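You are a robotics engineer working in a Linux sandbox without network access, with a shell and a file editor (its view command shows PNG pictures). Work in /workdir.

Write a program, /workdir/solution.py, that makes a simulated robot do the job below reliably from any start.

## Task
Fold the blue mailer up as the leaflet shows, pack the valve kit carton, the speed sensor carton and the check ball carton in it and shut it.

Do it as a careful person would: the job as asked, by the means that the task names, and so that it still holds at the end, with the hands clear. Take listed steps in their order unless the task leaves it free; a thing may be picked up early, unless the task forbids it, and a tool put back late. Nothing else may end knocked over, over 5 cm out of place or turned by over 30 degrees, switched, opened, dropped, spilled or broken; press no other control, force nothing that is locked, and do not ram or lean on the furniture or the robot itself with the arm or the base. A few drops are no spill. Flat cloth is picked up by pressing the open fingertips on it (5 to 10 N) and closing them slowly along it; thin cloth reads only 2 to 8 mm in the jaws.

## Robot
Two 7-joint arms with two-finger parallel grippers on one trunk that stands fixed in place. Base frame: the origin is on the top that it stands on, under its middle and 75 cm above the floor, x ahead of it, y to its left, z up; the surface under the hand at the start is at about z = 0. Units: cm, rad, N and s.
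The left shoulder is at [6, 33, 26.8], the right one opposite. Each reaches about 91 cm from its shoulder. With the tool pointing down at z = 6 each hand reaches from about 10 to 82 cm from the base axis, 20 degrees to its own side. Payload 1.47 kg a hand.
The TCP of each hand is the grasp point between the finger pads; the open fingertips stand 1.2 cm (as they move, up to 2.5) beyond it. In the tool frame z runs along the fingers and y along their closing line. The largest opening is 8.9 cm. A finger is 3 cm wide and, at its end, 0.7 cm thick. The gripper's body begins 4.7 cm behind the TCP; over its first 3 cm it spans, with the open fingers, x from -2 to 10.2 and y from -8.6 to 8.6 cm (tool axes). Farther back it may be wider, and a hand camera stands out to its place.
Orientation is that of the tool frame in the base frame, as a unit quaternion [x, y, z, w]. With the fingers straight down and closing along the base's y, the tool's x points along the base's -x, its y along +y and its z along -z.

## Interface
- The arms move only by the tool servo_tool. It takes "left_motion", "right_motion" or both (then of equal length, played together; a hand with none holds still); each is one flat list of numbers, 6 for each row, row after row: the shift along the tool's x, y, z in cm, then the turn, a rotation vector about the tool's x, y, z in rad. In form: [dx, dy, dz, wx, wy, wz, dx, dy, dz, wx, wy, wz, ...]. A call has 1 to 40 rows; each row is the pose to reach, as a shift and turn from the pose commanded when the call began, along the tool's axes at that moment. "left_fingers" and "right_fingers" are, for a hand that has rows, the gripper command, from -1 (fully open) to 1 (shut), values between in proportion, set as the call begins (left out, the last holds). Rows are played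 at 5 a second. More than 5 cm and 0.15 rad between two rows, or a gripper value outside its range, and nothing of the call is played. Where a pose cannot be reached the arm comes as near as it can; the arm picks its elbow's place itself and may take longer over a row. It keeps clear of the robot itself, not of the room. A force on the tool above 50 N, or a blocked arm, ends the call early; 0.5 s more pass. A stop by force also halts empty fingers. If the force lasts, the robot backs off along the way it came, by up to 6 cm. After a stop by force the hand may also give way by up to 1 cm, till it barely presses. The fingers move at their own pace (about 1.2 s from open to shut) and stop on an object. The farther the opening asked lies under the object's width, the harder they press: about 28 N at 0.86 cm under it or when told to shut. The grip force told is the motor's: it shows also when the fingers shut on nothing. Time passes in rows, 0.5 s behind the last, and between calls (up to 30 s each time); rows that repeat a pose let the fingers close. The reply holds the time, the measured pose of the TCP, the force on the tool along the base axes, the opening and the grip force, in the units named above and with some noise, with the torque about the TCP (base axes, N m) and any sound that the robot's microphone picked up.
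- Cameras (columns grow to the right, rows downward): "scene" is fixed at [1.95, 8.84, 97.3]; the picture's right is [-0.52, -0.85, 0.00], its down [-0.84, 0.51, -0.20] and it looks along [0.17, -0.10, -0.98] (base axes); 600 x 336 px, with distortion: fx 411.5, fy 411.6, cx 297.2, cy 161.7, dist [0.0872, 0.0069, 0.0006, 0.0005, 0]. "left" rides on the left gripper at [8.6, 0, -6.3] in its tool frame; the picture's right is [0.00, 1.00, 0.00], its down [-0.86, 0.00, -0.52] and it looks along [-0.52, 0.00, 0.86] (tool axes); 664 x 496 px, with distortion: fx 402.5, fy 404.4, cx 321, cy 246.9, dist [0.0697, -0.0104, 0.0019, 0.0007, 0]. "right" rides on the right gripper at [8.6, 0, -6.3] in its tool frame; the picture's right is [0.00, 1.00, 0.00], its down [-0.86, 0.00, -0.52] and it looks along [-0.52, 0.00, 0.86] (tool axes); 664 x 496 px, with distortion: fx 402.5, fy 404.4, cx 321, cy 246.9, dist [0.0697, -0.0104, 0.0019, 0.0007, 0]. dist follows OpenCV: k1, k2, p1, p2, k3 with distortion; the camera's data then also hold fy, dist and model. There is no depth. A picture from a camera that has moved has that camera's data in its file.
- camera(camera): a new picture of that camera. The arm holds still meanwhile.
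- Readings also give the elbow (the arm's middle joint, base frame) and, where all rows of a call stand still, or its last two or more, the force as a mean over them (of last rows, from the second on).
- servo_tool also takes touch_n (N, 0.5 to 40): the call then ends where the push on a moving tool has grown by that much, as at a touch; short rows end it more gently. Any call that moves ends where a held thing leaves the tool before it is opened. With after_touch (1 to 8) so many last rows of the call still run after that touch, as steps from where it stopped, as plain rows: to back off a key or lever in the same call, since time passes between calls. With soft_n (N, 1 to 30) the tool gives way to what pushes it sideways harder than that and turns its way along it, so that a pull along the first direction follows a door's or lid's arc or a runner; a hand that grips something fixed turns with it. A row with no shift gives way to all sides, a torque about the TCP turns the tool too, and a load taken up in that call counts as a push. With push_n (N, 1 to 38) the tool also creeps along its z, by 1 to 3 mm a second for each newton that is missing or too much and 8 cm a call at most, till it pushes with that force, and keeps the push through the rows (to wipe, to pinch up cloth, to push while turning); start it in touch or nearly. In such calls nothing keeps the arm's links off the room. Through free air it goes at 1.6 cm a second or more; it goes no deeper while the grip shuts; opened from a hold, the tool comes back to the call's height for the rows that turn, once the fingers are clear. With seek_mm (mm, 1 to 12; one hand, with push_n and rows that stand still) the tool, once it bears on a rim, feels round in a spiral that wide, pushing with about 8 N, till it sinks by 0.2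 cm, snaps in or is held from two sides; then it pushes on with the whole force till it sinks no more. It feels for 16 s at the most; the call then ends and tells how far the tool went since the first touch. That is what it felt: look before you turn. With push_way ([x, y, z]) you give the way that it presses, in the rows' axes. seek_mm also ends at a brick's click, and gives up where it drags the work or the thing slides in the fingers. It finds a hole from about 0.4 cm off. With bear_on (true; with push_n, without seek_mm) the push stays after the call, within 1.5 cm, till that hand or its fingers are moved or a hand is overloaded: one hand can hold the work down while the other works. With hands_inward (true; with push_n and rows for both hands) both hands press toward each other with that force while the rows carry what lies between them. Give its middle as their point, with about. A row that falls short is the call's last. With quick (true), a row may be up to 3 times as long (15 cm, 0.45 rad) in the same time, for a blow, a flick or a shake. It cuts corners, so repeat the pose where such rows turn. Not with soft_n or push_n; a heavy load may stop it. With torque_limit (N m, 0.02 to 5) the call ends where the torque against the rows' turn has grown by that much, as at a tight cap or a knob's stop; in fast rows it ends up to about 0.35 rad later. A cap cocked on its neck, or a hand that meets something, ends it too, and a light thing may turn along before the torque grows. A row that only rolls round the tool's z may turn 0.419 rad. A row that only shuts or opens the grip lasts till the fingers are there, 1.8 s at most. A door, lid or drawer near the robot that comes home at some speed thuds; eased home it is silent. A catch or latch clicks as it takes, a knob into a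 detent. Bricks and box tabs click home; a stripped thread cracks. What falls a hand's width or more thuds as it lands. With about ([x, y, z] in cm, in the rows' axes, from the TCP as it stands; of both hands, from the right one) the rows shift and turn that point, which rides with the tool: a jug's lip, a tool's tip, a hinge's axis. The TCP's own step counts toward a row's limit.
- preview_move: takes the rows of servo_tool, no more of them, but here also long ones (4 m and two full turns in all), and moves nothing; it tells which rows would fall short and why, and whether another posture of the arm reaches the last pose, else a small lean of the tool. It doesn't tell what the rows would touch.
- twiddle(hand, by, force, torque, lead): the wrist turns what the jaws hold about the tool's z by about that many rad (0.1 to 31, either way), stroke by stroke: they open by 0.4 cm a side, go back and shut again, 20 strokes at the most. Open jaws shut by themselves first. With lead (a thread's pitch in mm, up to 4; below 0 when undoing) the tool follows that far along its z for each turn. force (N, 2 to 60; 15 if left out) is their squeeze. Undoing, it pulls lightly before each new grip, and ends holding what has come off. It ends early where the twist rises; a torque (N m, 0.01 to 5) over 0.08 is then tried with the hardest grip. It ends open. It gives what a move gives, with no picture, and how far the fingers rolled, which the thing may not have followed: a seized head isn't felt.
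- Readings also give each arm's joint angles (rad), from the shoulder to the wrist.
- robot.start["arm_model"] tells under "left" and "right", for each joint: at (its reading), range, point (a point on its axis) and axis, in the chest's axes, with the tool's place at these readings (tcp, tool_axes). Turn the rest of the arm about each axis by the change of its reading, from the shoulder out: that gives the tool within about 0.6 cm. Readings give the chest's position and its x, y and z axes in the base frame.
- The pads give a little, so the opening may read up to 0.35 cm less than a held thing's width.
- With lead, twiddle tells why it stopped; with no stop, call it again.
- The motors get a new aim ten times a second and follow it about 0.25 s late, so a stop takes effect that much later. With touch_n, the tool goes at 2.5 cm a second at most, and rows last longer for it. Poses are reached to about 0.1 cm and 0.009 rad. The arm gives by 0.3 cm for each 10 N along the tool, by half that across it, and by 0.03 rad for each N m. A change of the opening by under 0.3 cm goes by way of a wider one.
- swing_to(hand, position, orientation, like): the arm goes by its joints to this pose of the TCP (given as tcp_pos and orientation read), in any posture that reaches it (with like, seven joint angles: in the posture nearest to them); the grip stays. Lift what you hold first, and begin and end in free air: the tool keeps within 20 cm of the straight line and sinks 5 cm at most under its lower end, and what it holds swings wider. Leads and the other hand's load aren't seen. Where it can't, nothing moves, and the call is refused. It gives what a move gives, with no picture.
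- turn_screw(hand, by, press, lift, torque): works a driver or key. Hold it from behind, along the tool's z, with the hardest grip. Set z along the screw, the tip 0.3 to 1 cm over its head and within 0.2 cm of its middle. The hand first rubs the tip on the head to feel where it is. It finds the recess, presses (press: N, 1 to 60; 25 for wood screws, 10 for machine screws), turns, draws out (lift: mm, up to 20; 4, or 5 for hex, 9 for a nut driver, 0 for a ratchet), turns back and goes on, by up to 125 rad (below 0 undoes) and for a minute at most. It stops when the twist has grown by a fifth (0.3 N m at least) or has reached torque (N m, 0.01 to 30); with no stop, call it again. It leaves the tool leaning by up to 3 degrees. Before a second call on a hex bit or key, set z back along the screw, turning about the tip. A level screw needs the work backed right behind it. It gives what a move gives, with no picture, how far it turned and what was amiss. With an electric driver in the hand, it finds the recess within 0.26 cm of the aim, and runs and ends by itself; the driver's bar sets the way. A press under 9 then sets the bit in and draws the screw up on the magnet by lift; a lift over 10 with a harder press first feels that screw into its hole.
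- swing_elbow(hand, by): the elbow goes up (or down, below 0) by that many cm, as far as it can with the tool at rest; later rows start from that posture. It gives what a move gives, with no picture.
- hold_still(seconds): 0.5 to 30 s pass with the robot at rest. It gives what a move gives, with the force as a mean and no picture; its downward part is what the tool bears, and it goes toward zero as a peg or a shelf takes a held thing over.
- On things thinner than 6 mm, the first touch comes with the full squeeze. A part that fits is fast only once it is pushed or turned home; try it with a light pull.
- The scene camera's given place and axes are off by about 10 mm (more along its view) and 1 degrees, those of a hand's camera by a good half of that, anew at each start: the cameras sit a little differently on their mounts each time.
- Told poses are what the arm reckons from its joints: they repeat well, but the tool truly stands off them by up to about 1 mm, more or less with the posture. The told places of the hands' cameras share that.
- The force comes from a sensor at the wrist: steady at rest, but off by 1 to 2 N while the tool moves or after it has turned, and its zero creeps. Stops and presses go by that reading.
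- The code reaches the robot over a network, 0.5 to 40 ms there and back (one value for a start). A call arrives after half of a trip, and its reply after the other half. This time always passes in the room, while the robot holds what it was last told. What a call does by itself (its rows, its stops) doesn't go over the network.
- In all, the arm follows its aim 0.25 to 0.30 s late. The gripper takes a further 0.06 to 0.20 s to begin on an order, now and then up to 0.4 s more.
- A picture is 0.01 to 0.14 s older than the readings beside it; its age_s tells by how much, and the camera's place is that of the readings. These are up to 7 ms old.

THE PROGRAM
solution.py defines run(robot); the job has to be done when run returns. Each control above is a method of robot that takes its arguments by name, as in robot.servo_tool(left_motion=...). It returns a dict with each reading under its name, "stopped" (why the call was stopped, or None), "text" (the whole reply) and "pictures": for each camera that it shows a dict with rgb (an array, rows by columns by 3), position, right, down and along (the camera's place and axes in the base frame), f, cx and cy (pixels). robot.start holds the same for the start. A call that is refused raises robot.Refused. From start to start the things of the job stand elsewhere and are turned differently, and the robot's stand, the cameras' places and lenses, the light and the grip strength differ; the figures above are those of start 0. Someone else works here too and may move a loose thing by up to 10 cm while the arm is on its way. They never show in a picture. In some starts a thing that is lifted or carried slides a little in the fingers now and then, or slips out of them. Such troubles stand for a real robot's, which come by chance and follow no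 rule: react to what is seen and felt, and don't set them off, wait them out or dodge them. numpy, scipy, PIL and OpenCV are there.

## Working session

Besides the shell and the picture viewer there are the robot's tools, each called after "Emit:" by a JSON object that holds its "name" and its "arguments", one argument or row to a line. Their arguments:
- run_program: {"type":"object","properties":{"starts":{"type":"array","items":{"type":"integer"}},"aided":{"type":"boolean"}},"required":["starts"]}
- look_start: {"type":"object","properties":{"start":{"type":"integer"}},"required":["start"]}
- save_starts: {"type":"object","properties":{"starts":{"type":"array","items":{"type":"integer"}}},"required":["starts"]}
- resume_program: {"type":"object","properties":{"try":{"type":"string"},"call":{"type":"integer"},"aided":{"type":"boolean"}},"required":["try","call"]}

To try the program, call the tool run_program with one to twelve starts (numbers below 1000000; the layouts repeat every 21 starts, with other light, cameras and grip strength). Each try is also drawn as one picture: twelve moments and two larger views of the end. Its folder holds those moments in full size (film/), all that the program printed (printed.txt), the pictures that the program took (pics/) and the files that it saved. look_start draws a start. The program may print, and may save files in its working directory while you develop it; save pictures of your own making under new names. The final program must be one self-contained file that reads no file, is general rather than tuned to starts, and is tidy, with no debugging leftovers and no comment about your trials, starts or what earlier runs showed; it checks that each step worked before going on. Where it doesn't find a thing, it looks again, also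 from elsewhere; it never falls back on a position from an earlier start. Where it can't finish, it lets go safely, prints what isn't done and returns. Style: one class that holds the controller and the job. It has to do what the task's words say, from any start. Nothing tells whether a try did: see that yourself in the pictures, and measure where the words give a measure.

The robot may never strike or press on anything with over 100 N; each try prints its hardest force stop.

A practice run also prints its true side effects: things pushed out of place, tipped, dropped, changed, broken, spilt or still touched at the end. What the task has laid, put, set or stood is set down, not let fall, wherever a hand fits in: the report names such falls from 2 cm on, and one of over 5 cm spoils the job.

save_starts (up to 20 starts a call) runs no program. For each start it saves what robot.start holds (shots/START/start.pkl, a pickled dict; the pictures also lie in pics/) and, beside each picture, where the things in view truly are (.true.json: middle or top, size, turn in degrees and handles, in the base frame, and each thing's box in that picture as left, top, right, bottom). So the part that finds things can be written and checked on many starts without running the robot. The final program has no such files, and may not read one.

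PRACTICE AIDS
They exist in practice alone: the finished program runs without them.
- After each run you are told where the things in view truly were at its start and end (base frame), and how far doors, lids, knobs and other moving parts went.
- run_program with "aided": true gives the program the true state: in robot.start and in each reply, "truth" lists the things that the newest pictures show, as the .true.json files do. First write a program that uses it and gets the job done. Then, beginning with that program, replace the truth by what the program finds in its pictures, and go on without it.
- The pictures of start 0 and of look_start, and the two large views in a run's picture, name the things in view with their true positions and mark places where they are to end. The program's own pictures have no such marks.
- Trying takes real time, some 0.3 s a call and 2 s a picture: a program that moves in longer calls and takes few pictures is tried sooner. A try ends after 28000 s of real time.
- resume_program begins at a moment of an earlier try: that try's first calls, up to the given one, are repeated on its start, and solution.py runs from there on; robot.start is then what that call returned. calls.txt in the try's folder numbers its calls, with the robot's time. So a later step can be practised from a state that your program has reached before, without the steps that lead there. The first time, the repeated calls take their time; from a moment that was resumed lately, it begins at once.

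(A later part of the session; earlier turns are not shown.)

```bash
cd /workdir && dev/g 070 50 265 278 150;  dev/g 070 50 300 306 150; dev/g 070 50 344 372 150 | grep -v grip; echo; dev/g 070 43 89 146 130 | grep -v "hold_down\|travel\|lift\|trace:276 r"
```

```text
 265 travel:256 r [ 11.03 -33.24 11.84] F [0 0 0] g 6.41 J[ 0.5 -0.5 -0.4 2.7 -0.4 0.9 -1.2] 
* 266 cartons check [ 28.31 -38.47] 72 m0.03 e0.3 z0.8 speed [ 36.1 -33.17] 90 m0.02 e0.0 z0.9
 267 pick:700 r [ 11.07 -33.23 4.01] F [-0 1 -0] g 6.41 
 268 pick:701 r [ 11.13 -33.19 2.97] F [-0 -0 -0] g 6.41 STOP4 TOUCH
 269 grip:226 r [ 11.14 -33.19 2.98] F [-0 -0 -0] g 6.41 
 270 lift:234 r [ 11.07 -33.2 12.99] F [ 0 -1 -0] g 6.41 
 271 travel:256 r [ 11.05 -33.15 11.88] F [-0 -0 0] g 6.41 J[ 0.5 -0.5 -0.4 2.7 -0.4 0.9 -1.2] 
* 272 cartons check [ 28.34 -38.52] 72 m0.03 e0.2 z0.8 speed [ 36.13 -33.22] 91 m0.01 e0.0 z0.9
 273 pick:700 r [ 11 -33.24 4.08] F [ 0 -0 1] g 6.41 
 274 pick:701 r [ 11.1 -33.2 2.33] F [-1 -0 -1] g 6.41 STOP6 TOUCH
 275 grip:226 r [ 11.11 -33.2 2.35] F [-0 -0 -1] g 6.41 
 276 lift:234 r [ 11 -33.27 12.29] F [-1 0 -1] g 6.41 
 277 travel:256 r [ 11.07 -33.23 11.77] F [-1 -0 -1] g 6.41 J[ 0.4 -0.5 -0.4 2.7 -0.4 0.9 -1.2] 
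* 278 cartons check [ 28.31 -38.49] 72 m0.03 e0.2 z0.8 speed [ 36.09 -33.18] 90 m0.02 e0.0 z0.9
 300 lift:234 r [ 11.13 -33.15 11.3 ] F [ 0 0 -0] g 6.44 
 301 travel:256 r [ 11.12 -33.21 11.85] F [ 1 0 -0] g 6.41 J[ 0.4 -0.5 -0.3 2.7 -0.4 0.9 -1.2] 
* 302 cartons check [ 28.35 -38.56] 72 m0.03 e0.2 z0.8 speed [ 36.18 -33.24] 90 m0.02 e0.1 z0.9
 303 pick:700 r [ 11.16 -33.25 4.08] F [0 0 0] g 6.41 
 304 pick:701 r [ 11.13 -33.22 0.95] F [-1 0 2] g 6.41 
 305 grip:226 r [ 11.13 -33.29 0.45] F [ 0 -1 -0] g 3.8 
 306 transport:711 r [ 0.4 -2.49 1.89] F [-0 -0 -1] g 3.8 
 346 leave_wing:1165 l [ 0.02 20.98 17.38] F [-1 0 1] g 5.96 
 347 look:517 l [ 1.05 18.92 19.41] F [-1 0 1] g 5.96 
* 348 locate OK (109, 27) [24.89 -0.09 1.15] err [0.15 0.08] front 92/91, back 89/91?, lid -3/6?, flap 5?, Lfe 86/90, Lbe 85, Lwing 33/9, Louter 91, L
 349 fold_wing:1151 l [10.48 12.08 11.99] F [-1 -1 1] g 5.96 
 ~ ([24.8, -0.1, 0.3], -90.0) front 91, Lwing 9, back 91, Rwing 0, lid 6
 351 fold_wing:1152 l [ 6.29 9.15 12.1 ] F [2 2 2] g 5.99 
 ~ ([24.8, -0.2, 0.3], -90.0) Lwing 25, front 91, lid 17
 353 fold_wing:1153 l [ 6.4 6.05 12.17] F [2 8 3] g 6.16 
 ~ ([24.9, -0.5, 0.2], -91.0) Lwing 41, front 91, lid 20, flap -8
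 355 fold_wing:1154 l [ 5.89 5.59 12.14] F [-1 1 4] g 0.0 
 ~ ([24.9, -0.2, 0.2], -90.0) Lwing 32, front 90, lid 11, flap -5
 358 leave_wing:1165 l [ 0.05 20.94 17.45] F [-1 -0 1] g 5.99 
 359 look:517 l [ 1.04 19.02 19.37] F [-1 0 1] g 5.99 
* 360 locate FAILED (108, 29) [24.89 -0.09 1.15] err [0.15 0.08] front 92/91, back 89/91?, lid -3/8?, flap 5?, Lfe 86/90, Lbe 85, Lwing 40/18, Louter 
 361 look:522 l [ 1.01 18.95 24.4 ] F [-1 0 1] g 5.99 
* 362 locate OK (111, 9) [24.75 -0.03 0.25] err [-0.04 0.14] front 93/91, back 93/91?, lid 6/8?, flap 5?, Lfe 85/90, Lbe 85, Lwing 22, Louter 93, Lstr
 363 fold_wing:1151 l [ 8.56 12.1 12 ] F [-1 -1 0] g 5.99 
 ~ ([24.8, -0.1, 0.3], -90.0) Lwing 18, front 91, back 91, Rwing 0, lid 8
 365 fold_wing:1152 l [ 4.3 9.11 12 ] F [ 1 2 -1] g 6.05 
 ~ ([24.9, -0.2, 0.4], -90.0) Lwing 82, front 91, lid 10
 367 fold_wing:1153 l [ 4.34 5.76 12.06] F [-1 1 0] g 6.05 
 ~ ([24.9, -0.2, 0.2], -90.0) Lwing 137, front 91, lid 6, flap -5
 369 fold_wing:1154 l [ 4.36 5.65 12.21] F [5 4 0] g 0.76 ERR 0.4/1 J[ 0.2 -0.36 0.17 2.94 1.61 0.98 0.64] 
 ~ ([24.5, -0.1, 0.2], -88.0) Lwing 172, front 90, lid 1, flap -5
 372 let_go:987 r [-5.35 -6.24 11.48] F [-0 -0 -1] g 3.01 

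* 91 locate OK (138, 12) [7.9 4.86 0.12] err [ 0.07 -0.01] flap -1/-0
 94 push:231 r [15.56 -5.34 0.5 ] F [-3 -8 28] g 8.57 
 95 take_flap:855 l [23.88 4.24 1.03] F [-0 0 0] g 8.83 
 96 take_flap:856 l [23.97 4.22 0.23] F [-0 0 1] g 8.83 STOP8 TOUCH 
 97 push:231 l [23.22 4.31 0.41] F [ 9 3 -0] g 8.91 
 98 take_flap:872 l [22.81 4.35 1.6 ] F [10 4 -1] g 8.91 
 99 take_flap:872 l [21.25 4.23 3.18] F [ 0 -0 0] g 8.83 ERR 0.5/1 J[-0.11 -0.07 0.92 2.71 0.18 0.51 2.21] 
 100 take_flap:873 l [24.27 4.31 0.79] F [ 0 0 -0] g 8.83 
 101 take_flap:874 l [17.86 4.31 4.16] F [-0 0 0] g 8.83 
 102 trace:276 l [17.86 4.19 2.6 ] F [ 0 -0 0] g 8.83 
 103 trace:276 l [22.23 4.24 1.36] F [0 0 0] g 0.0 
 104 grip:226 l [22.22 4.23 1.36] F [ 0 0 -0] g 0.0 
 107 grip:226 l [22.22 4.23 2.54] F [0 0 0] g 8.83 
* 111 locate OK (151, 2) [7.68 4.6 1.44] err [ 0.08 -0.03] flap -0/0
 114 push:231 r [15.63 -5.39 0.46] F [-3 -6 26] g 8.51 
 115 take_flap:855 l [23.98 4.2 1.08] F [ 0 0 -1] g 8.83 
 116 take_flap:856 l [24.01 4.24 0.26] F [-0 0 0] g 8.83 STOP8 TOUCH 
 117 push:231 l [23.23 4.34 0.4 ] F [9 4 1] g 8.87 
 118 take_flap:872 l [22.89 4.42 1.59] F [11 5 0] g 8.91 
 119 take_flap:872 l [21.31 4.25 3.31] F [-0 0 0] g 8.83 ERR 0.4/1 J[-0.16 -0.09 0.98 2.72 0.21 0.52 2.23] 
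 120 take_flap:873 l [24.2 4.34 0.71] F [-0 0 0] g 8.83 
 121 take_flap:874 l [17.82 4.35 4.06] F [0 0 0] g 8.83 
 122 trace:276 l [17.85 4.14 2.46] F [-0 0 0] g 8.83 
 123 trace:276 l [22.26 4.15 1.27] F [-0 0 0] g 0.0 
 124 grip:226 l [22.23 4.14 1.27] F [-0 -0 0] g 0.0 
 127 grip:226 l [22.23 4.16 2.46] F [-0 0 0] g 8.87 
* 131 locate OK (153, 2) [7.41 4.31 2.87] err [0.06 0 ] flap 1/2
 134 push:231 r [15.56 -5.41 0.49] F [-4 -5 24] g 8.51 
 135 take_flap:855 l [23.88 4.08 1.05] F [ 0 0 -0] g 8.87 
 136 take_flap:856 l [23.86 4.13 0.24] F [-0 0 0] g 8.87 STOP7 TOUCH 
 137 push:231 l [23.21 4.24 0.43] F [8 3 0] g 8.91 
 138 take_flap:872 l [22.81 4.28 1.62] F [10 3 -0] g 8.91 
 139 take_flap:872 l [21.8 4.19 3.58] F [10 4 2] g 8.91 
 140 take_flap:873 l [23.68 4.09 0.62] F [0 0 0] g 8.87 ERR 0.6/1 J[-0.28 0.14 0.97 2.68 -0.2 0.42 2.5 ] 
 141 take_flap:874 l [18.07 4.16 4.28] F [ 5 -2 1] g 8.87 
 142 trace:276 l [18.05 4.14 2.7 ] F [5 0 3] g 8.87 
 143 trace:276 l [22 4.08 1.54] F [-6 0 15] g 0.36 
 144 grip:226 l [22 4.09 1.54] F [-5 -0 12] g 0.36 
===== 3 break the creases call 146 t 259.3 14:33:53
```

```bash
cd /workdir && cat src/a_head.py src/b_move.py
```

```text
"""Fold the blue mailer, pack the three cartons in it and shut it.

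Lengths are in cm and angles in degrees. The mailer's frame lies on the table under the
middle of its base, with u towards the lid, v to the left and z up.
"""
import itertools
import re

import cv2
import numpy as np
from scipy.optimize import least_squares
from scipy.spatial import cKDTree
from scipy.spatial.transform import Rotation

SIDE = {'left': 1, 'right': -1}
OTHER = {'left': 'right', 'right': 'left'}
SHOULDER = {'left': (6., 33.), 'right': (6., -33.)}
WIDE = 8.89                                     # largest opening of the fingers
HALF_CARD = .15
LEAFLET = 39.5                                  # the leaflet stands beyond this x and leans back
WORK_WIDTH = 29.5                               # the mailer is worked on within this y to either side
CARRY_HEIGHT = 2.5                              # a carried carton just clears the others
CARTONS = {'valve kit': (7.2, 3.6, 1.7), 'speed sensor': (6.6, 3.8, 1.8), 'check ball': (4.8, 3.4, 1.6)}


def vec(*values):
    return np.array(values, float)


def turn(x, y, z):
    """Rotation matrix of a rotation vector in degrees."""
    return cv2.Rodrigues(np.radians(vec(x, y, z)))[0]


def polar(angle):
    return np.cos(np.radians(angle)), np.sin(np.radians(angle))


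def bearing(x, y):
    return np.degrees(np.arctan2(y, x))


def wrap(angle):
    return (angle + 180) % 360 - 180


def tool(camera, lean=0., towards=0.):
    """Fingers down with the camera on the given bearing; the gripper's body leans towards another."""
    c, s = polar(towards)
    return turn(-s * lean, c * lean, 0) @ turn(0, 0, camera) @ np.diag([1., -1., -1.])


def fingertip(gap):
    """The point between the fingertips in the tool frame: they swing forward as they shut."""
    return vec(0, 0, np.sqrt(5.5 ** 2 - (3.5465 - (WIDE - gap) / 2) ** 2) - 3.004)


def blank_panels():
    """Panels of the flat blank, parents first: parent, point on the crease, way outwards, outline."""
    def whole(half):
        return half + [(u, -v) for u, v in reversed(half)]

    ear = [(5.68, 9), (5.68, 14), (9.9, 14), (11.35, 11.55), (11.5, 9)]
    wing = [(11.85, 8.2), (12.15, 9.3), (12.9, 10.75), (14, 11.9), (15, 12.7), (16.35, 13.6), (19.55, 13.6), (21.5, 8.2)]
    panels = {
        'base': (None, (0, 0), (0, 0), whole([(-5.4, 9.3), (5.4, 9.3)])),
        'front': ('base', (-5.4, 0), (-1, 0), whole([(-5.4, 9.15), (-11.8, 9.15), (-11.8, 1.2), (-11.1, .6)])),
        'back': ('base', (5.4, 0), (1, 0), whole([(5.4, 9.15), (11.7, 9.15)])),
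        'lid': ('back', (11.7, 0), (1, 0), whole([(11.7, 8.2), (22.16, 8.2)])),
        'flap': ('lid', (22.16, 0), (1, 0), whole([(22.16, 7.8), (25.8, 7.8), (26.8, 7.5), (27.5, 6.8), (27.83, 5.7)]))}
    for side, s in SIDE.items():
        for name, parent, outline in (
                ('front ear', 'front', [(-u, v) for u, v in ear]),
                ('back ear', 'back', ear),
                ('wing', 'lid', wing),
                ('outer', 'base', [(-5.6, 9.3), (-5.6, 15.64), (5.6, 15.64), (5.6, 9.3)]),
                ('strip', side + ' outer', [(-5.2, 15.64), (-5.17, 16.32), (5.17, 16.32), (5.2, 15.64)]),
                ('inner', side + ' strip', [(-5.17, 16.32), (-4.88, 22.38), (4.88, 22.38), (5.17, 16.32)])):
            panels[f'{side} {name}'] = (parent, (0, s * outline[0][1]), (0, s), [(u, s * v) for u, v in outline])
    return panels


def blank_map(panels):
    """The flat blank at 1 mm a pixel, indexed by u and v: each pixel holds its panel's number, or -1."""
    labels = np.full((600, 600), -1, np.int32)
    for k, (_, _, _, outline) in enumerate(panels.values()):
        cv2.fillPoly(labels, [np.round(np.array(outline)[:, ::-1] * 10 + 300).astype(np.int32)], k)
    return labels


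def blank_rim(panels):
    """Points along the cut edges and creases: panel, place, way outwards and whether it is a crease."""
    def on_crease(name, point):
        parent, crease, out, outline = panels[name]
        along = np.array(outline) @ (out[1], -out[0])
        return (parent is not None and abs((point - crease) @ out) < .2
                and along.min() < point @ (out[1], -out[0]) < along.max())

    rim = []
    for k, (name, (_, _, _, outline)) in enumerate(panels.items()):
        corners = np.array(outline, float)
        sense = np.sign(cv2.contourArea(corners.astype(np.float32), oriented=True))
        children = [child for child in panels if panels[child][0] == name]
        for a, b in zip(corners, np.roll(corners, -1, 0)):
            length = np.linalg.norm(b - a)
            out = sense * vec(b[1] - a[1], a[0] - b[0], 0) / length
            count = max(1, round(length / .55))
            for point in a + np.outer(np.arange(count) + .5, b - a) / count:
                if not any(on_crease(child, point) for child in children):
                    rim.append((k, vec(*point, 0), out, on_crease(name, point)))
    return [np.array(column) for column in zip(*rim)]


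PANELS = blank_panels()
PANEL_MAP = blank_map(PANELS)
RIM_PANEL, RIM_POINT, RIM_OUT, RIM_CREASE = blank_rim(PANELS)
SIDEWAYS = {hand: tool(90 * s) for hand, s in SIDE.items()}     # fingers close along u, camera outwards
FORWARD = tool(180, 6, 180)                                     # fingers close along v, camera off the lid
PACKING = tool(180, 8, 180)
SURVEY = ((35, 24, 32, 0), (26, 17, 28, 90), (30, 36, 28, -70), (24, 14, 16, 20), (28, 16, 18, -150))
MOUNT = {hand: [f'{hand} camera {k}' for k in range(6)] for hand in SIDE}


class Trouble(Exception):
    """A step did not work."""


class MailerJob:
    """The two arms' controller, their cameras and the steps of the job."""

    def __init__(self, robot):
        self.robot = robot
        self.last = robot.start
        self.aim = {hand: self.pose(hand) for hand in SIDE}
        self.strained = set()                   # hands whose commanded pose is only known roughly, after a push
        self.heard = ''
        # The mailer's place, the angle of each crease, and how each hand camera sits off its told place.
        self.state = dict.fromkeys(['x', 'y', 'yaw', *list(PANELS)[1:], *MOUNT['left'], *MOUNT['right']], 0.)
        self.seen = {}
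        self.cartons = {}
        self.packed = []
        self.flap_grip = 0.

    # ---------------------------------------------------------------- moving

    def pose(self, hand):
        return vec(*self.last[hand + '_tcp_pos']), Rotation.from_quat(self.last[hand + '_orientation']).as_matrix()

    def gap(self, hand):
        return self.last[hand + '_finger_gap']

    def load(self, hand):
        return np.linalg.norm(self.last[hand + '_ft_force'])

    def frame(self):
        return vec(self.state['x'], self.state['y'], 0), turn(0, 0, self.state['yaw'])

    def at(self, point, axes, gap=0., finger=0):
        """The pose for a point and tool axes in the mailer's frame. The point is that between the
        fingertips, or with finger = 1 or -1 the tip of the pad on that side of the tool's y."""
        origin, frame = self.frame()
        return origin + frame @ (vec(*point) - axes @ (fingertip(gap) + (0, finger * gap / 2, 0))), frame @ axes

    def local(self, point):
        origin, frame = self.frame()
        return (point - origin) @ frame

    def moved(self, hand, shift):
        """The commanded pose, shifted along the mailer's axes."""
        return self.aim[hand][0] + self.frame()[1] @ vec(*shift), self.aim[hand][1]

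    def path(self, hand, poses, step):
        """Rows from the commanded pose through the given ones."""
        rows = [self.aim[hand]]
        for end, end_axes in poses:
            start, axes = rows[-1]
            twist = Rotation.from_matrix(axes.T @ end_axes).as_rotvec(degrees=True)
            count = max(1, int(np.ceil(max(np.linalg.norm(end - start) / step, np.linalg.norm(twist) / 7))))
            rows += [(start + (end - start) * k / count, axes @ turn(*twist * k / count)) for k in range(1, count + 1)]
        return rows[1:]

    def motion(self, hand, rows):
        start, axes = self.aim[hand]
        return [float(value) for point, row_axes in rows
                for value in (*axes.T @ (point - start), *Rotation.from_matrix(axes.T @ row_axes).as_rotvec())]

    def play(self, paths, gaps=None, holding=False, **options):
        """Play rows for one hand or both. Returns whether a touch, or the loss of what is held, ended them."""
        count = max(map(len, paths.values()))
        paths = {hand: rows + rows[-1:] * (count - len(rows)) for hand, rows in paths.items()}
        fingers = {hand + '_fingers': float(1 - 2 * gap / WIDE) for hand, gap in (gaps or {}).items()}
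        motions = {hand + '_motion': self.motion(hand, rows[:40]) for hand, rows in paths.items()}
        self.last = self.robot.servo_tool(**motions, **fingers, **options)
        self.heard += ' '.join(re.findall(r'heard: .*', self.last['text']))
        stop = self.last['stopped']
        for hand, rows in paths.items():
            self.aim[hand] = rows[:40][-1]
            if stop or 'push_n' in options:
                self.aim[hand] = self.pose(hand)
                self.strained.add(hand)
            elif hand in self.strained and self.load(hand) < 5.5:
                self.aim[hand] = self.pose(hand)
                self.strained.remove(hand)
        done = min(count, 40)
        if stop and 'left the tool' in stop:
            if holding:
                return True
            done = int(re.search(r'row (\d+)', stop).group(1)) - 1
        elif stop and 'touch_n' in options:
            return True
        elif stop:
            raise Trouble(stop)
        if done == count:
            return False
        rest = {hand: self.path(hand, rows[done:], 4.5) for hand, rows in paths.items()}
        return self.play(rest, holding=holding, **options)

    def go(self, hand, *poses, step=2., gap=None, **options):
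        return self.play({hand: self.path(hand, poses, step)}, None if gap is None else {hand: gap}, **options)

    def by(self, hand, *shift, **options):
        return self.go(hand, self.moved(hand, shift), **options)

    def grip(self, hand, gap, rows=4):
        """Set the fingers and tell the opening that they come to."""
        self.play({hand: [self.aim[hand]] * rows}, {hand: gap})
        return self.gap(hand)

    def push(self, hand, force, way, rows, **options):
        way = self.aim[hand][1].T @ self.frame()[1] @ vec(*way)
        self.play({hand: [self.aim[hand]] * rows}, push_n=force, push_way=[float(w) for w in way], **options)

    def lift(self, hand, height, **options):
        self.by(hand, 0, 0, height, **options)

    def arc(self, hand, start, end):
        """Poses that lead round the hand's own shoulder, so that its camera never turns past that side."""
        def unfold(pose):
            point, axes = pose
            offset = point[:2] - SHOULDER[hand]
            heading = bearing(*offset)
            x, y, z = turn(0, 0, -heading) @ -axes[:, 2]
            lean, towards = bearing(z, np.hypot(x, y)), bearing(x, y)
            camera = bearing(*(tool(0, lean, towards).T @ turn(0, 0, -heading) @ axes)[0, :2])
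            return vec(np.linalg.norm(offset), heading, point[2], camera, *lean * vec(*polar(towards)))

        def fold(reach, heading, z, camera, x, y):
            point = vec(*(SHOULDER[hand] + reach * vec(*polar(heading))), z)
            return point, turn(0, 0, heading) @ tool(camera, np.hypot(x, y), bearing(x, y))

        a, b = unfold(start), unfold(end)
        count = int(1 + max(np.linalg.norm(end[0] - start[0]) / 2.8, (abs(b[1] - a[1]) + abs(b[3] - a[3])) / 6.5))
        return [fold(*(a + (b - a) * k / count)) for k in range(1, count + 1)]

    def travel(self, hand, pose, **options):
        return self.go(hand, *self.arc(hand, self.aim[hand], pose), step=3.5, **options)

    def travel_both(self, poses, gap=None):
        paths = {hand: self.path(hand, self.arc(hand, self.aim[hand], pose), 3.5) for hand, pose in poses.items()}
        self.play(paths, None if gap is None else dict.fromkeys(poses, gap))

    def settle_posture(self, hand):
        """Bring the arm, from wherever it starts, into the elbow-up posture in which it works."""
        point, axes = self.aim[hand]
        if point[0] > 32:
            height = max(point[2], 30)
            self.go(hand, (vec(*point[:2], height), axes), (vec(32, SIDE[hand] * max(16, SIDE[hand] * point[1]), height), axes),
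                    step=3, gap=0)
        self.last = self.robot.swing_to(
            hand=hand, position=[32., 24. * SIDE[hand], 32.], like=[.3, -.75, 0., 2.5, 0., 1.4, .3],
            orientation=[float(q) for q in Rotation.from_matrix(tool(0)).as_quat()])
        self.aim[hand] = self.pose(hand)

    def trace(self, hand, points, axes, opening=0., **options):
        """Take the fingertips through points in the mailer's frame."""
        return self.go(hand, *(self.at(point, axes, opening) for point in points), **options)

    def hold_down(self, hand, point, axes, gap, force):
        """Press the card on the table with the fingertips, till the hand is next moved."""
        self.trace(hand, [(*point, 6), (*point, 1.3)], axes, gap, gap=gap)
        if not self.by(hand, 0, 0, -1.5, step=.15, touch_n=3):
            raise Trouble('there is nothing to hold down')
        self.push(hand, force, (0, 0, -1), 8, bear_on=True)

    def pinch(self, hand, low=.12, high=.6):
        """Shut the fingers and tell whether they have card of the expected thickness."""
        return low < self.grip(hand, 0, 6) < high

    def slide(self, hand, x, y):
        """Slide the mailer that the hand grips to a place, square to the robot."""
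        point, axes = self.aim[hand]
        self.go(hand, (vec(x, y, 0) + self.local(point), self.frame()[1].T @ axes), step=1.2)
        self.state.update(x=x, y=y, yaw=0.)

    def pivot(self, hand, point, axis, angles):
        """Turn the hand about a line in the mailer's frame, through angles counted from its pose."""
        origin, frame = self.frame()
        centre, (start, axes) = origin + frame @ vec(*point), self.aim[hand]
        turns = [turn(*frame @ vec(*axis) * angle) for angle in angles]
        self.go(hand, *((centre + each @ (start - centre), each @ axes) for each in turns), step=3)
```

```bash
cd /workdir && cat src/c_see.py
```

```text
    # ---------------------------------------------------------------- seeing

    def picture(self, hand):
        """A hand camera's picture, with the points where blue card meets the brown of table or cut edge."""
        view = dict(self.robot.camera(camera=hand)['pictures'][hand], hand=hand)
        colour = cv2.GaussianBlur(view['rgb'].astype(np.float32), (0, 0), .9)
        red, blue = colour[..., 0], colour[..., 2]
        table = blue < .75 * red - 4
        if table.mean() > .05:
            blue = blue * np.clip(.52 / np.median(blue[table] / red[table]), .8, 1.1)
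        blueness = view['blueness'] = (blue - red) / (blue + red + 12)
        card = (blueness > 0).astype(np.uint8)
        rows, columns = np.nonzero((card - cv2.erode(card, np.ones((3, 3), np.uint8)))[4:-4, 4:-4])
        pixels = np.stack([columns, rows], 1) + 4.
        smooth = cv2.GaussianBlur(np.clip(blueness, -.3, .3), (0, 0), 1.6)
        slope = np.stack([self.sample(np.gradient(smooth, axis=axis), pixels) for axis in (1, 0)], 1)
        out = -slope / (np.linalg.norm(slope, axis=1, keepdims=True) + 1e-9)
        profile = self.sample(blueness, pixels[:, None] + np.arange(-3, 5)[:, None] * out[:, None])
        crisp = (profile[:, :2].min(1) > .2) & (profile[:, 5:].min(1) < -.15)
        crossing = np.clip(profile[:, 3] / np.maximum(profile[:, 3] - profile[:, 4], 1e-3), 0, 1.5)
        view['edge'], view['edge out'] = (pixels + crossing[:, None] * out)[crisp], out[crisp]
        return view

    @staticmethod
    def sample(image, pixels):
        """The image's values at these pixels; 0 outside it."""
        flat = pixels.reshape(-1, 2).astype(np.float32)
        padded = np.concatenate([flat, np.zeros((1024 - len(flat) % 1024, 2), np.float32)]).reshape(-1, 1024, 2)
        return cv2.remap(image, padded, None, cv2.INTER_LINEAR).ravel()[:len(flat)].reshape(pixels.shape[:-1])

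    @staticmethod
    def eye(view, state):
        """Where the camera truly is and how it is turned."""
        error = [state[name] for name in MOUNT[view['hand']]]
        axes = np.stack([view['right'], view['down'], view['along']], 1)
        return view['position'] + axes @ error[:3], axes @ turn(*error[3:])

    def project(self, view, state, points):
        position, axes = self.eye(view, state)
        ahead = (points - position) @ axes
        depth = np.maximum(ahead[..., 2], .1)
        x, y = np.clip(ahead[..., 0] / depth, -1.5, 1.5), np.clip(ahead[..., 1] / depth, -1.5, 1.5)
        k1, k2, p1, p2, k3 = view['dist']
        square = x * x + y * y
        gain = 1 + square * (k1 + square * (k2 + square * k3))
        return np.stack([view['f'] * (x * gain + 2 * p1 * x * y + p2 * (square + 2 * x * x)) + view['cx'],
                         view['fy'] * (y * gain + 2 * p2 * x * y + p1 * (square + 2 * y * y)) + view['cy']], -1)

    def unproject(self, view, pixels, height):
        """The points at this height that the pixels show."""
        position, axes = self.eye(view, self.state)
        lens = np.array([[view['f'], 0, view['cx']], [0, view['fy'], view['cy']], [0, 0, 1]])
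        flat = cv2.undistortPoints(pixels.reshape(-1, 1, 2).astype(float), lens, np.array(view['dist'])).reshape(-1, 2)
        rays = np.c_[flat, np.ones(len(flat))] @ axes.T
        return position + rays * (height - position[2]) / np.minimum(rays[:, 2:], -1e-3)

    @staticmethod
    def panel_poses(state):
        """Axes and origins that take each panel from the flat blank to where it is."""
        poses = {'base': (turn(0, 0, state['yaw']), vec(state['x'], state['y'], HALF_CARD))}
        for name, (parent, crease, out, _) in list(PANELS.items())[1:]:
            axes, origin = poses[parent]
            fold = turn(out[1] * state[name], -out[0] * state[name], 0)
            poses[name] = axes @ fold, origin + axes @ (vec(*crease, 0) - fold @ vec(*crease, 0))
        return [np.array(column) for column in zip(*poses.values())]

    def place(self, state, panel, points):
        axes, origins = self.panel_poses(state)
        return np.einsum('nij,nj->ni', axes[panel], points) + origins[panel]

    def outline(self, view, state):
        """Which points of the card's rim the view should show; for these, their place on the panel,
        the way outwards across the line of sight, and whether no card lies behind."""
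        axes, origins = self.panel_poses(state)
        position, _ = self.eye(view, state)
        eyes = np.einsum('kji,kj->ki', axes, position - origins)

        def cards_on_the_way(points):
            """Per panel, how far in front of each point the line of sight meets it."""
            rays = np.einsum('kji,nj->kni', axes, self.place(state, RIM_PANEL, points) - position)
            share = -eyes[:, None, 2] / (rays[..., 2] + 1e-9)
            cell = np.clip(np.round((eyes[:, None, :2] + share[..., None] * rays[..., :2]) * 10 + 300), 0, 599).astype(int)
            met = (PANEL_MAP[cell[..., 0], cell[..., 1]] == np.arange(len(PANELS))[:, None]) & (share > 0)
            return np.where(met, (1 - share) * distance, -np.inf)

        sight = eyes[RIM_PANEL] - RIM_POINT
        distance = np.linalg.norm(sight, axis=1)
        sight /= distance[:, None]
        out = np.cross(sight, np.cross(RIM_OUT, (0, 0, 1)))
        out /= np.linalg.norm(out, axis=1, keepdims=True) + 1e-9
        out *= np.sign((out * RIM_OUT).sum(1, keepdims=True))
        points = RIM_POINT + HALF_CARD * np.where(RIM_CREASE[:, None], out, np.sign(sight) * (0, 0, 1))
        others = np.arange(len(PANELS))[:, None] != RIM_PANEL
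        hidden = ((cards_on_the_way(points) > .5) & others).any(0)
        free = ~((cards_on_the_way(points + .4 * out) > -np.inf) & others).any(0)
        cut_shows = ~RIM_CREASE & ((sight * RIM_OUT).sum(1) * 2 * HALF_CARD * view['f'] / distance > 2.5)
        pixels = self.project(view, state, self.place(state, RIM_PANEL, points))
        framed = ((pixels > 4) & (pixels < np.array(view['blueness'].shape[::-1]) - 5)).all(1)
        shown = framed & ~hidden & (free | cut_shows) & (abs(sight[:, 2]) > .08)
        return shown, points[shown], out[shown], free[shown]

    def votes(self, view, state, points, out, width):
        """For each point of an outline: 1 with card inside and table outside, -1 against that, else 0."""
        inside, outside = (self.sample(view['blueness'], self.project(view, state, points + way * width * out))
                           for way in (-1, 1))
        return ((inside > .2) & (outside < -.15)).astype(int) - ((inside < -.15) | (outside > .3))

    def silhouette(self, view, state):
        shown, points, out, free = self.outline(view, state)
        inner, outer = (self.place(state, RIM_PANEL[shown][free], p[free]) for p in (points, points + out))
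        return inner, outer - inner

    def agreement(self, views, state, width=.3):
        """How many points of the silhouette the pictures confirm, and how many they deny."""
        votes = np.concatenate([self.votes(view, state, *self.silhouette(view, state), width) for view in views])
        return int((votes > 0).sum()), int((votes < 0).sum())

    def search(self, views, state, reach, twist):
        """The state with the mailer at the place within reach where its silhouette fits best."""
        shifts = np.stack(np.meshgrid(*(np.arange(-r, r + .1) for r in reach), [0.]), -1).reshape(-1, 1, 3)
        yaws = np.arange(-twist, twist + .1, 3)
        centre = vec(state['x'], state['y'], 0)
        score = np.zeros((len(yaws), len(shifts)))
        flat = not any(state[name] > 10 for name in list(PANELS)[1:])
        for view in views:
            if flat:
                points = self.place(state, RIM_PANEL, RIM_POINT)[~RIM_CREASE]
                out = RIM_OUT[~RIM_CREASE] @ turn(0, 0, state['yaw']).T
            else:
                points, out = self.silhouette(view, state)
            some = slice(None, None, 1 + len(points) // 90)
            for k, yaw in enumerate(yaws):
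                twisted = turn(0, 0, yaw).T
                votes = self.votes(view, state, centre + (points[some] - centre) @ twisted + shifts, out[some] @ twisted, .9)
                score[k] += np.where(votes < 0, -.3, votes).sum(1)
        k, n = np.unravel_index(score.argmax(), score.shape)
        return dict(state, x=state['x'] + shifts[n, 0, 0], y=state['y'] + shifts[n, 0, 1], yaw=state['yaw'] + yaws[k])

    def matches(self, view, state, window):
        """Pair the rim with the picture's edges up to window cm away. Returns each pair's panel, trust and
        miss, and a function that tells how far across the edge another state moves the rim's points."""
        shown, points, out, _ = self.outline(view, state)

        def image(values, shift=0.):
            return self.project(view, values, self.place(values, RIM_PANEL[shown], points + shift))

        if not shown.any() or not len(view['edge']):
            return np.zeros(0, int), np.zeros(0), np.zeros(0), lambda values: np.zeros(0)
        pixels = image(state)
        across = (image(state, .1 * out) - pixels) * 10
        normal = (image(state, .1 * np.cross(RIM_OUT[shown], (0, 0, 1))) - pixels) @ [[0, 1], [-1, 0]]
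        normal *= np.sign((normal * across).sum(1, keepdims=True)) / (np.linalg.norm(normal, axis=1, keepdims=True) + 1e-9)
        scale = np.maximum((normal * across).sum(1), 3)
        spread = 2.2 * window * np.median(scale)
        distance, nearest = cKDTree(np.c_[view['edge'], spread * view['edge out']]).query(np.c_[pixels, spread * normal])
        miss = ((view['edge'][nearest] - pixels) * normal).sum(1) / scale
        trust = np.clip(1 - (miss / window) ** 2, 0, 1) ** 2 * (distance < 1.3 * window * scale + 2)
        return RIM_PANEL[shown], trust, miss, lambda values: ((image(values) - pixels) * normal).sum(1) / scale

    def support(self, views, state, window=.3):
        """Per panel, how many points of its rim lie on edges in the pictures."""
        pairs = [self.matches(view, state, window)[:2] for view in views]
        return dict(zip(PANELS, sum(np.bincount(panel, trust, len(PANELS)) for panel, trust in pairs)))

    def fit(self, views, state, doubt):
        """The state with the values named in doubt moved till the card's edges lie on those in the pictures."""
        names, state = list(doubt), dict(state)
        prior, weight = vec(*(state[name] for name in names)), np.diag(1 / vec(*doubt.values()) ** 2)
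        for window in (1.5, 1.5, 1., 1., .6, .6, .35, .35, .22, .22):
            matrix, pull = weight.copy(), weight @ (prior - [state[name] for name in names])
            for view in views:
                _, trust, miss, shift = self.matches(view, state, window)
                slopes = np.stack([shift({**state, name: state[name] + .01}) * 100 for name in names], 1)
                weighted = slopes.T * trust / max(.2, window / 2) ** 2
                matrix += weighted @ slopes
                pull += weighted @ miss
            for name, change in zip(names, np.linalg.solve(matrix, pull)):
                state[name] += change
        return state

    def fits(self, views, state):
        confirmed, denied = self.agreement(views, state)
        return confirmed >= 20 and denied <= .25 * confirmed

    def calibrate(self, views):
        """Find the flat blank, and from its known shape how the hand cameras sit on their mounts."""
        mounts = MOUNT['left'] + MOUNT['right']
        state = self.search(views[-2:], {**self.state, 'x': 12, 'y': 0, 'yaw': 0}, (14, 30), 36)
        state = self.fit(views, {**state, **dict.fromkeys(mounts, 0.)}, {'x': 9, 'y': 9, 'yaw': 20, **dict.fromkeys(mounts, .6)})
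        found = all(self.fits(views[k:k + 2], state) or not self.agreement(views[k:k + 2], state)[1]
                    for k in range(0, len(views), 2)) and self.fits(views, state)
        if found:
            self.state = state
        return found

    def locate(self, views, creases):
        """Update the mailer's place and creases. For each crease just worked on, creases gives the range of
        angles it may have. Returns whether the pictures bear the result out."""
        doubt = {'x': 1.5, 'y': 1.5, 'yaw': 5}
        doubt.update({name: 8 if name in creases else 3 for name in list(PANELS)[1:] if name in creases or self.state[name]})
        for lost in (False, True):
            state = self.fit(views, self.search(views, self.state, (12, 12), 24) if lost else self.state, doubt)
            for name, (low, high) in creases.items():
                options = [state] + [{**state, name: angle} for angle in np.arange(low, high + 1, 4.)]
                scores = [sum(self.support(views, option, .45).values()) for option in options]
                if max(scores) > scores[0] + 3:
                    state = self.fit(views, options[int(np.argmax(scores))], doubt)
            if self.fits(views, state):
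                self.state, self.seen = state, self.support(views, state)
                return True
        return False

    def look(self, hand, point=None, axes=None, creases=None):
        """Locate the mailer from a point in its frame, or from where the hand is; failing that, from higher up."""
        if point is not None:
            self.go(hand, self.at(point, axes), step=3)
        for shift in ((0, 0, 5), (-3, 3 * SIDE[hand], 5), None):
            if self.locate([self.picture(hand)], creases or {}):
                return
            if shift:
                self.by(hand, *shift)
        raise Trouble('the mailer is not to be found')

    def spot_cartons(self, view):
        """The cartons that a picture shows whole: per name its place, bearing, size as it lies and misfit."""
        colour = cv2.GaussianBlur(view['rgb'].astype(np.float32), (0, 0), .8) + 6
        brown = view['blueness'] < -.15
        if brown.mean() < .03:
            return {}
        red, green, blue = np.moveaxis(np.log(colour / np.median(colour[brown], 0)), 2, 0)
        reds = (red - green > .45) & (red > -1.3)
        yellows = (blue - green < -.55) & (red - green < .2) & (green > -.7)
        pales = (blue - green > .22) & (view['blueness'] < .2) & (blue > -.3)
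        blues = view['blueness'] > .2
        ground = (brown & ~reds & ~yellows & ~pales) | blues
        found = {}
        for mask in (reds, yellows, pales, reds | yellows | pales, yellows | pales | (green > .3)):
            mask = cv2.morphologyEx(mask.astype(np.uint8), cv2.MORPH_CLOSE, np.ones((5, 5), np.uint8))
            mask = cv2.morphologyEx(mask, cv2.MORPH_OPEN, np.ones((3, 3), np.uint8))
            for contour in cv2.findContours(mask, cv2.RETR_EXTERNAL, cv2.CHAIN_APPROX_SIMPLE)[0]:
                hull = cv2.convexHull(contour)
                left, top, width, height = cv2.boundingRect(hull)
                if (not 200 < cv2.contourArea(hull) < 60000 or min(left, top) < 2
                        or left + width > mask.shape[1] - 2 or top + height > mask.shape[0] - 2):
                    continue
                region = cv2.fillConvexPoly(np.zeros_like(mask), hull, 1)
                ring = cv2.dilate(region, np.ones((15, 15), np.uint8)) > cv2.dilate(region, np.ones((5, 5), np.uint8))
                region = region > 0
                if ground[ring].mean() < .6 or mask[region].mean() < .5 or blues[region].mean() > .1:
                    continue
                name = ('check ball' if reds[region].mean() > .05 else
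                        'valve kit' if yellows[region].mean() > .02 else 'speed sensor')
                if name == 'speed sensor' and np.ptp(np.percentile(green[region], (8, 90))) < .3:
                    continue                    # no print to be seen: glare on something else
                carton = self.fit_carton(view, hull.reshape(-1, 2), CARTONS[name])
                if carton and carton['misfit'] < found.get(name, {'misfit': .16})['misfit']:
                    found[name] = carton
        return found

    def fit_carton(self, view, hull, size):
        """The block of this size, lying flat or on its long side, whose picture best fills the hull.
        Its sides may be too dark to count, so the hull may end anywhere between top and foot."""
        centre, sides, angle = cv2.minAreaRect(self.unproject(view, hull, size[2] / 2)[:, :2].astype(np.float32))
        if not (-8 < centre[0] < 55 and abs(centre[1]) < 66 and .7 * size[0] < max(sides) < 2 * size[0]):
            return None
        ways = np.array(polar(np.arange(0, 360, 15)))
        reach = (hull @ ways).max(0) + .5
        pixel = np.linalg.norm(vec(*centre, 0) - view['position']) / view['f']
        corners = np.array(list(itertools.product((-.5, .5), (-.5, .5), (0, 1))))
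        options = []
        for lying, handicap in ((vec(*size), 0), (vec(size[0], size[2], size[1]), .12)):
            def misses(place):
                points = (corners * lying) @ turn(0, 0, place[2]).T + vec(place[0], place[1], 0)
                spans = self.project(view, self.state, points) @ ways
                return (np.clip(reach, spans[1::2].max(0), spans.max(0)) - reach) * pixel

            for yaw in (angle, angle + 90):
                best = least_squares(misses, [*centre, yaw], x_scale=[1, 1, 20], max_nfev=15)
                options.append({'place': best.x[:2], 'yaw': best.x[2], 'size': lying,
                                'misfit': np.sqrt(np.mean(best.fun ** 2)) + handicap})
        return min(options, key=lambda option: option['misfit'])

    def note_cartons(self, views):
        """Remember where these pictures show the cartons best. Returns the names of those seen."""
        best = {}
        for view in views:
            for name, carton in self.spot_cartons(view).items():
                if name not in best or carton['misfit'] < best[name]['misfit']:
                    best[name] = carton
        self.cartons.update(best)
        return set(best)
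```

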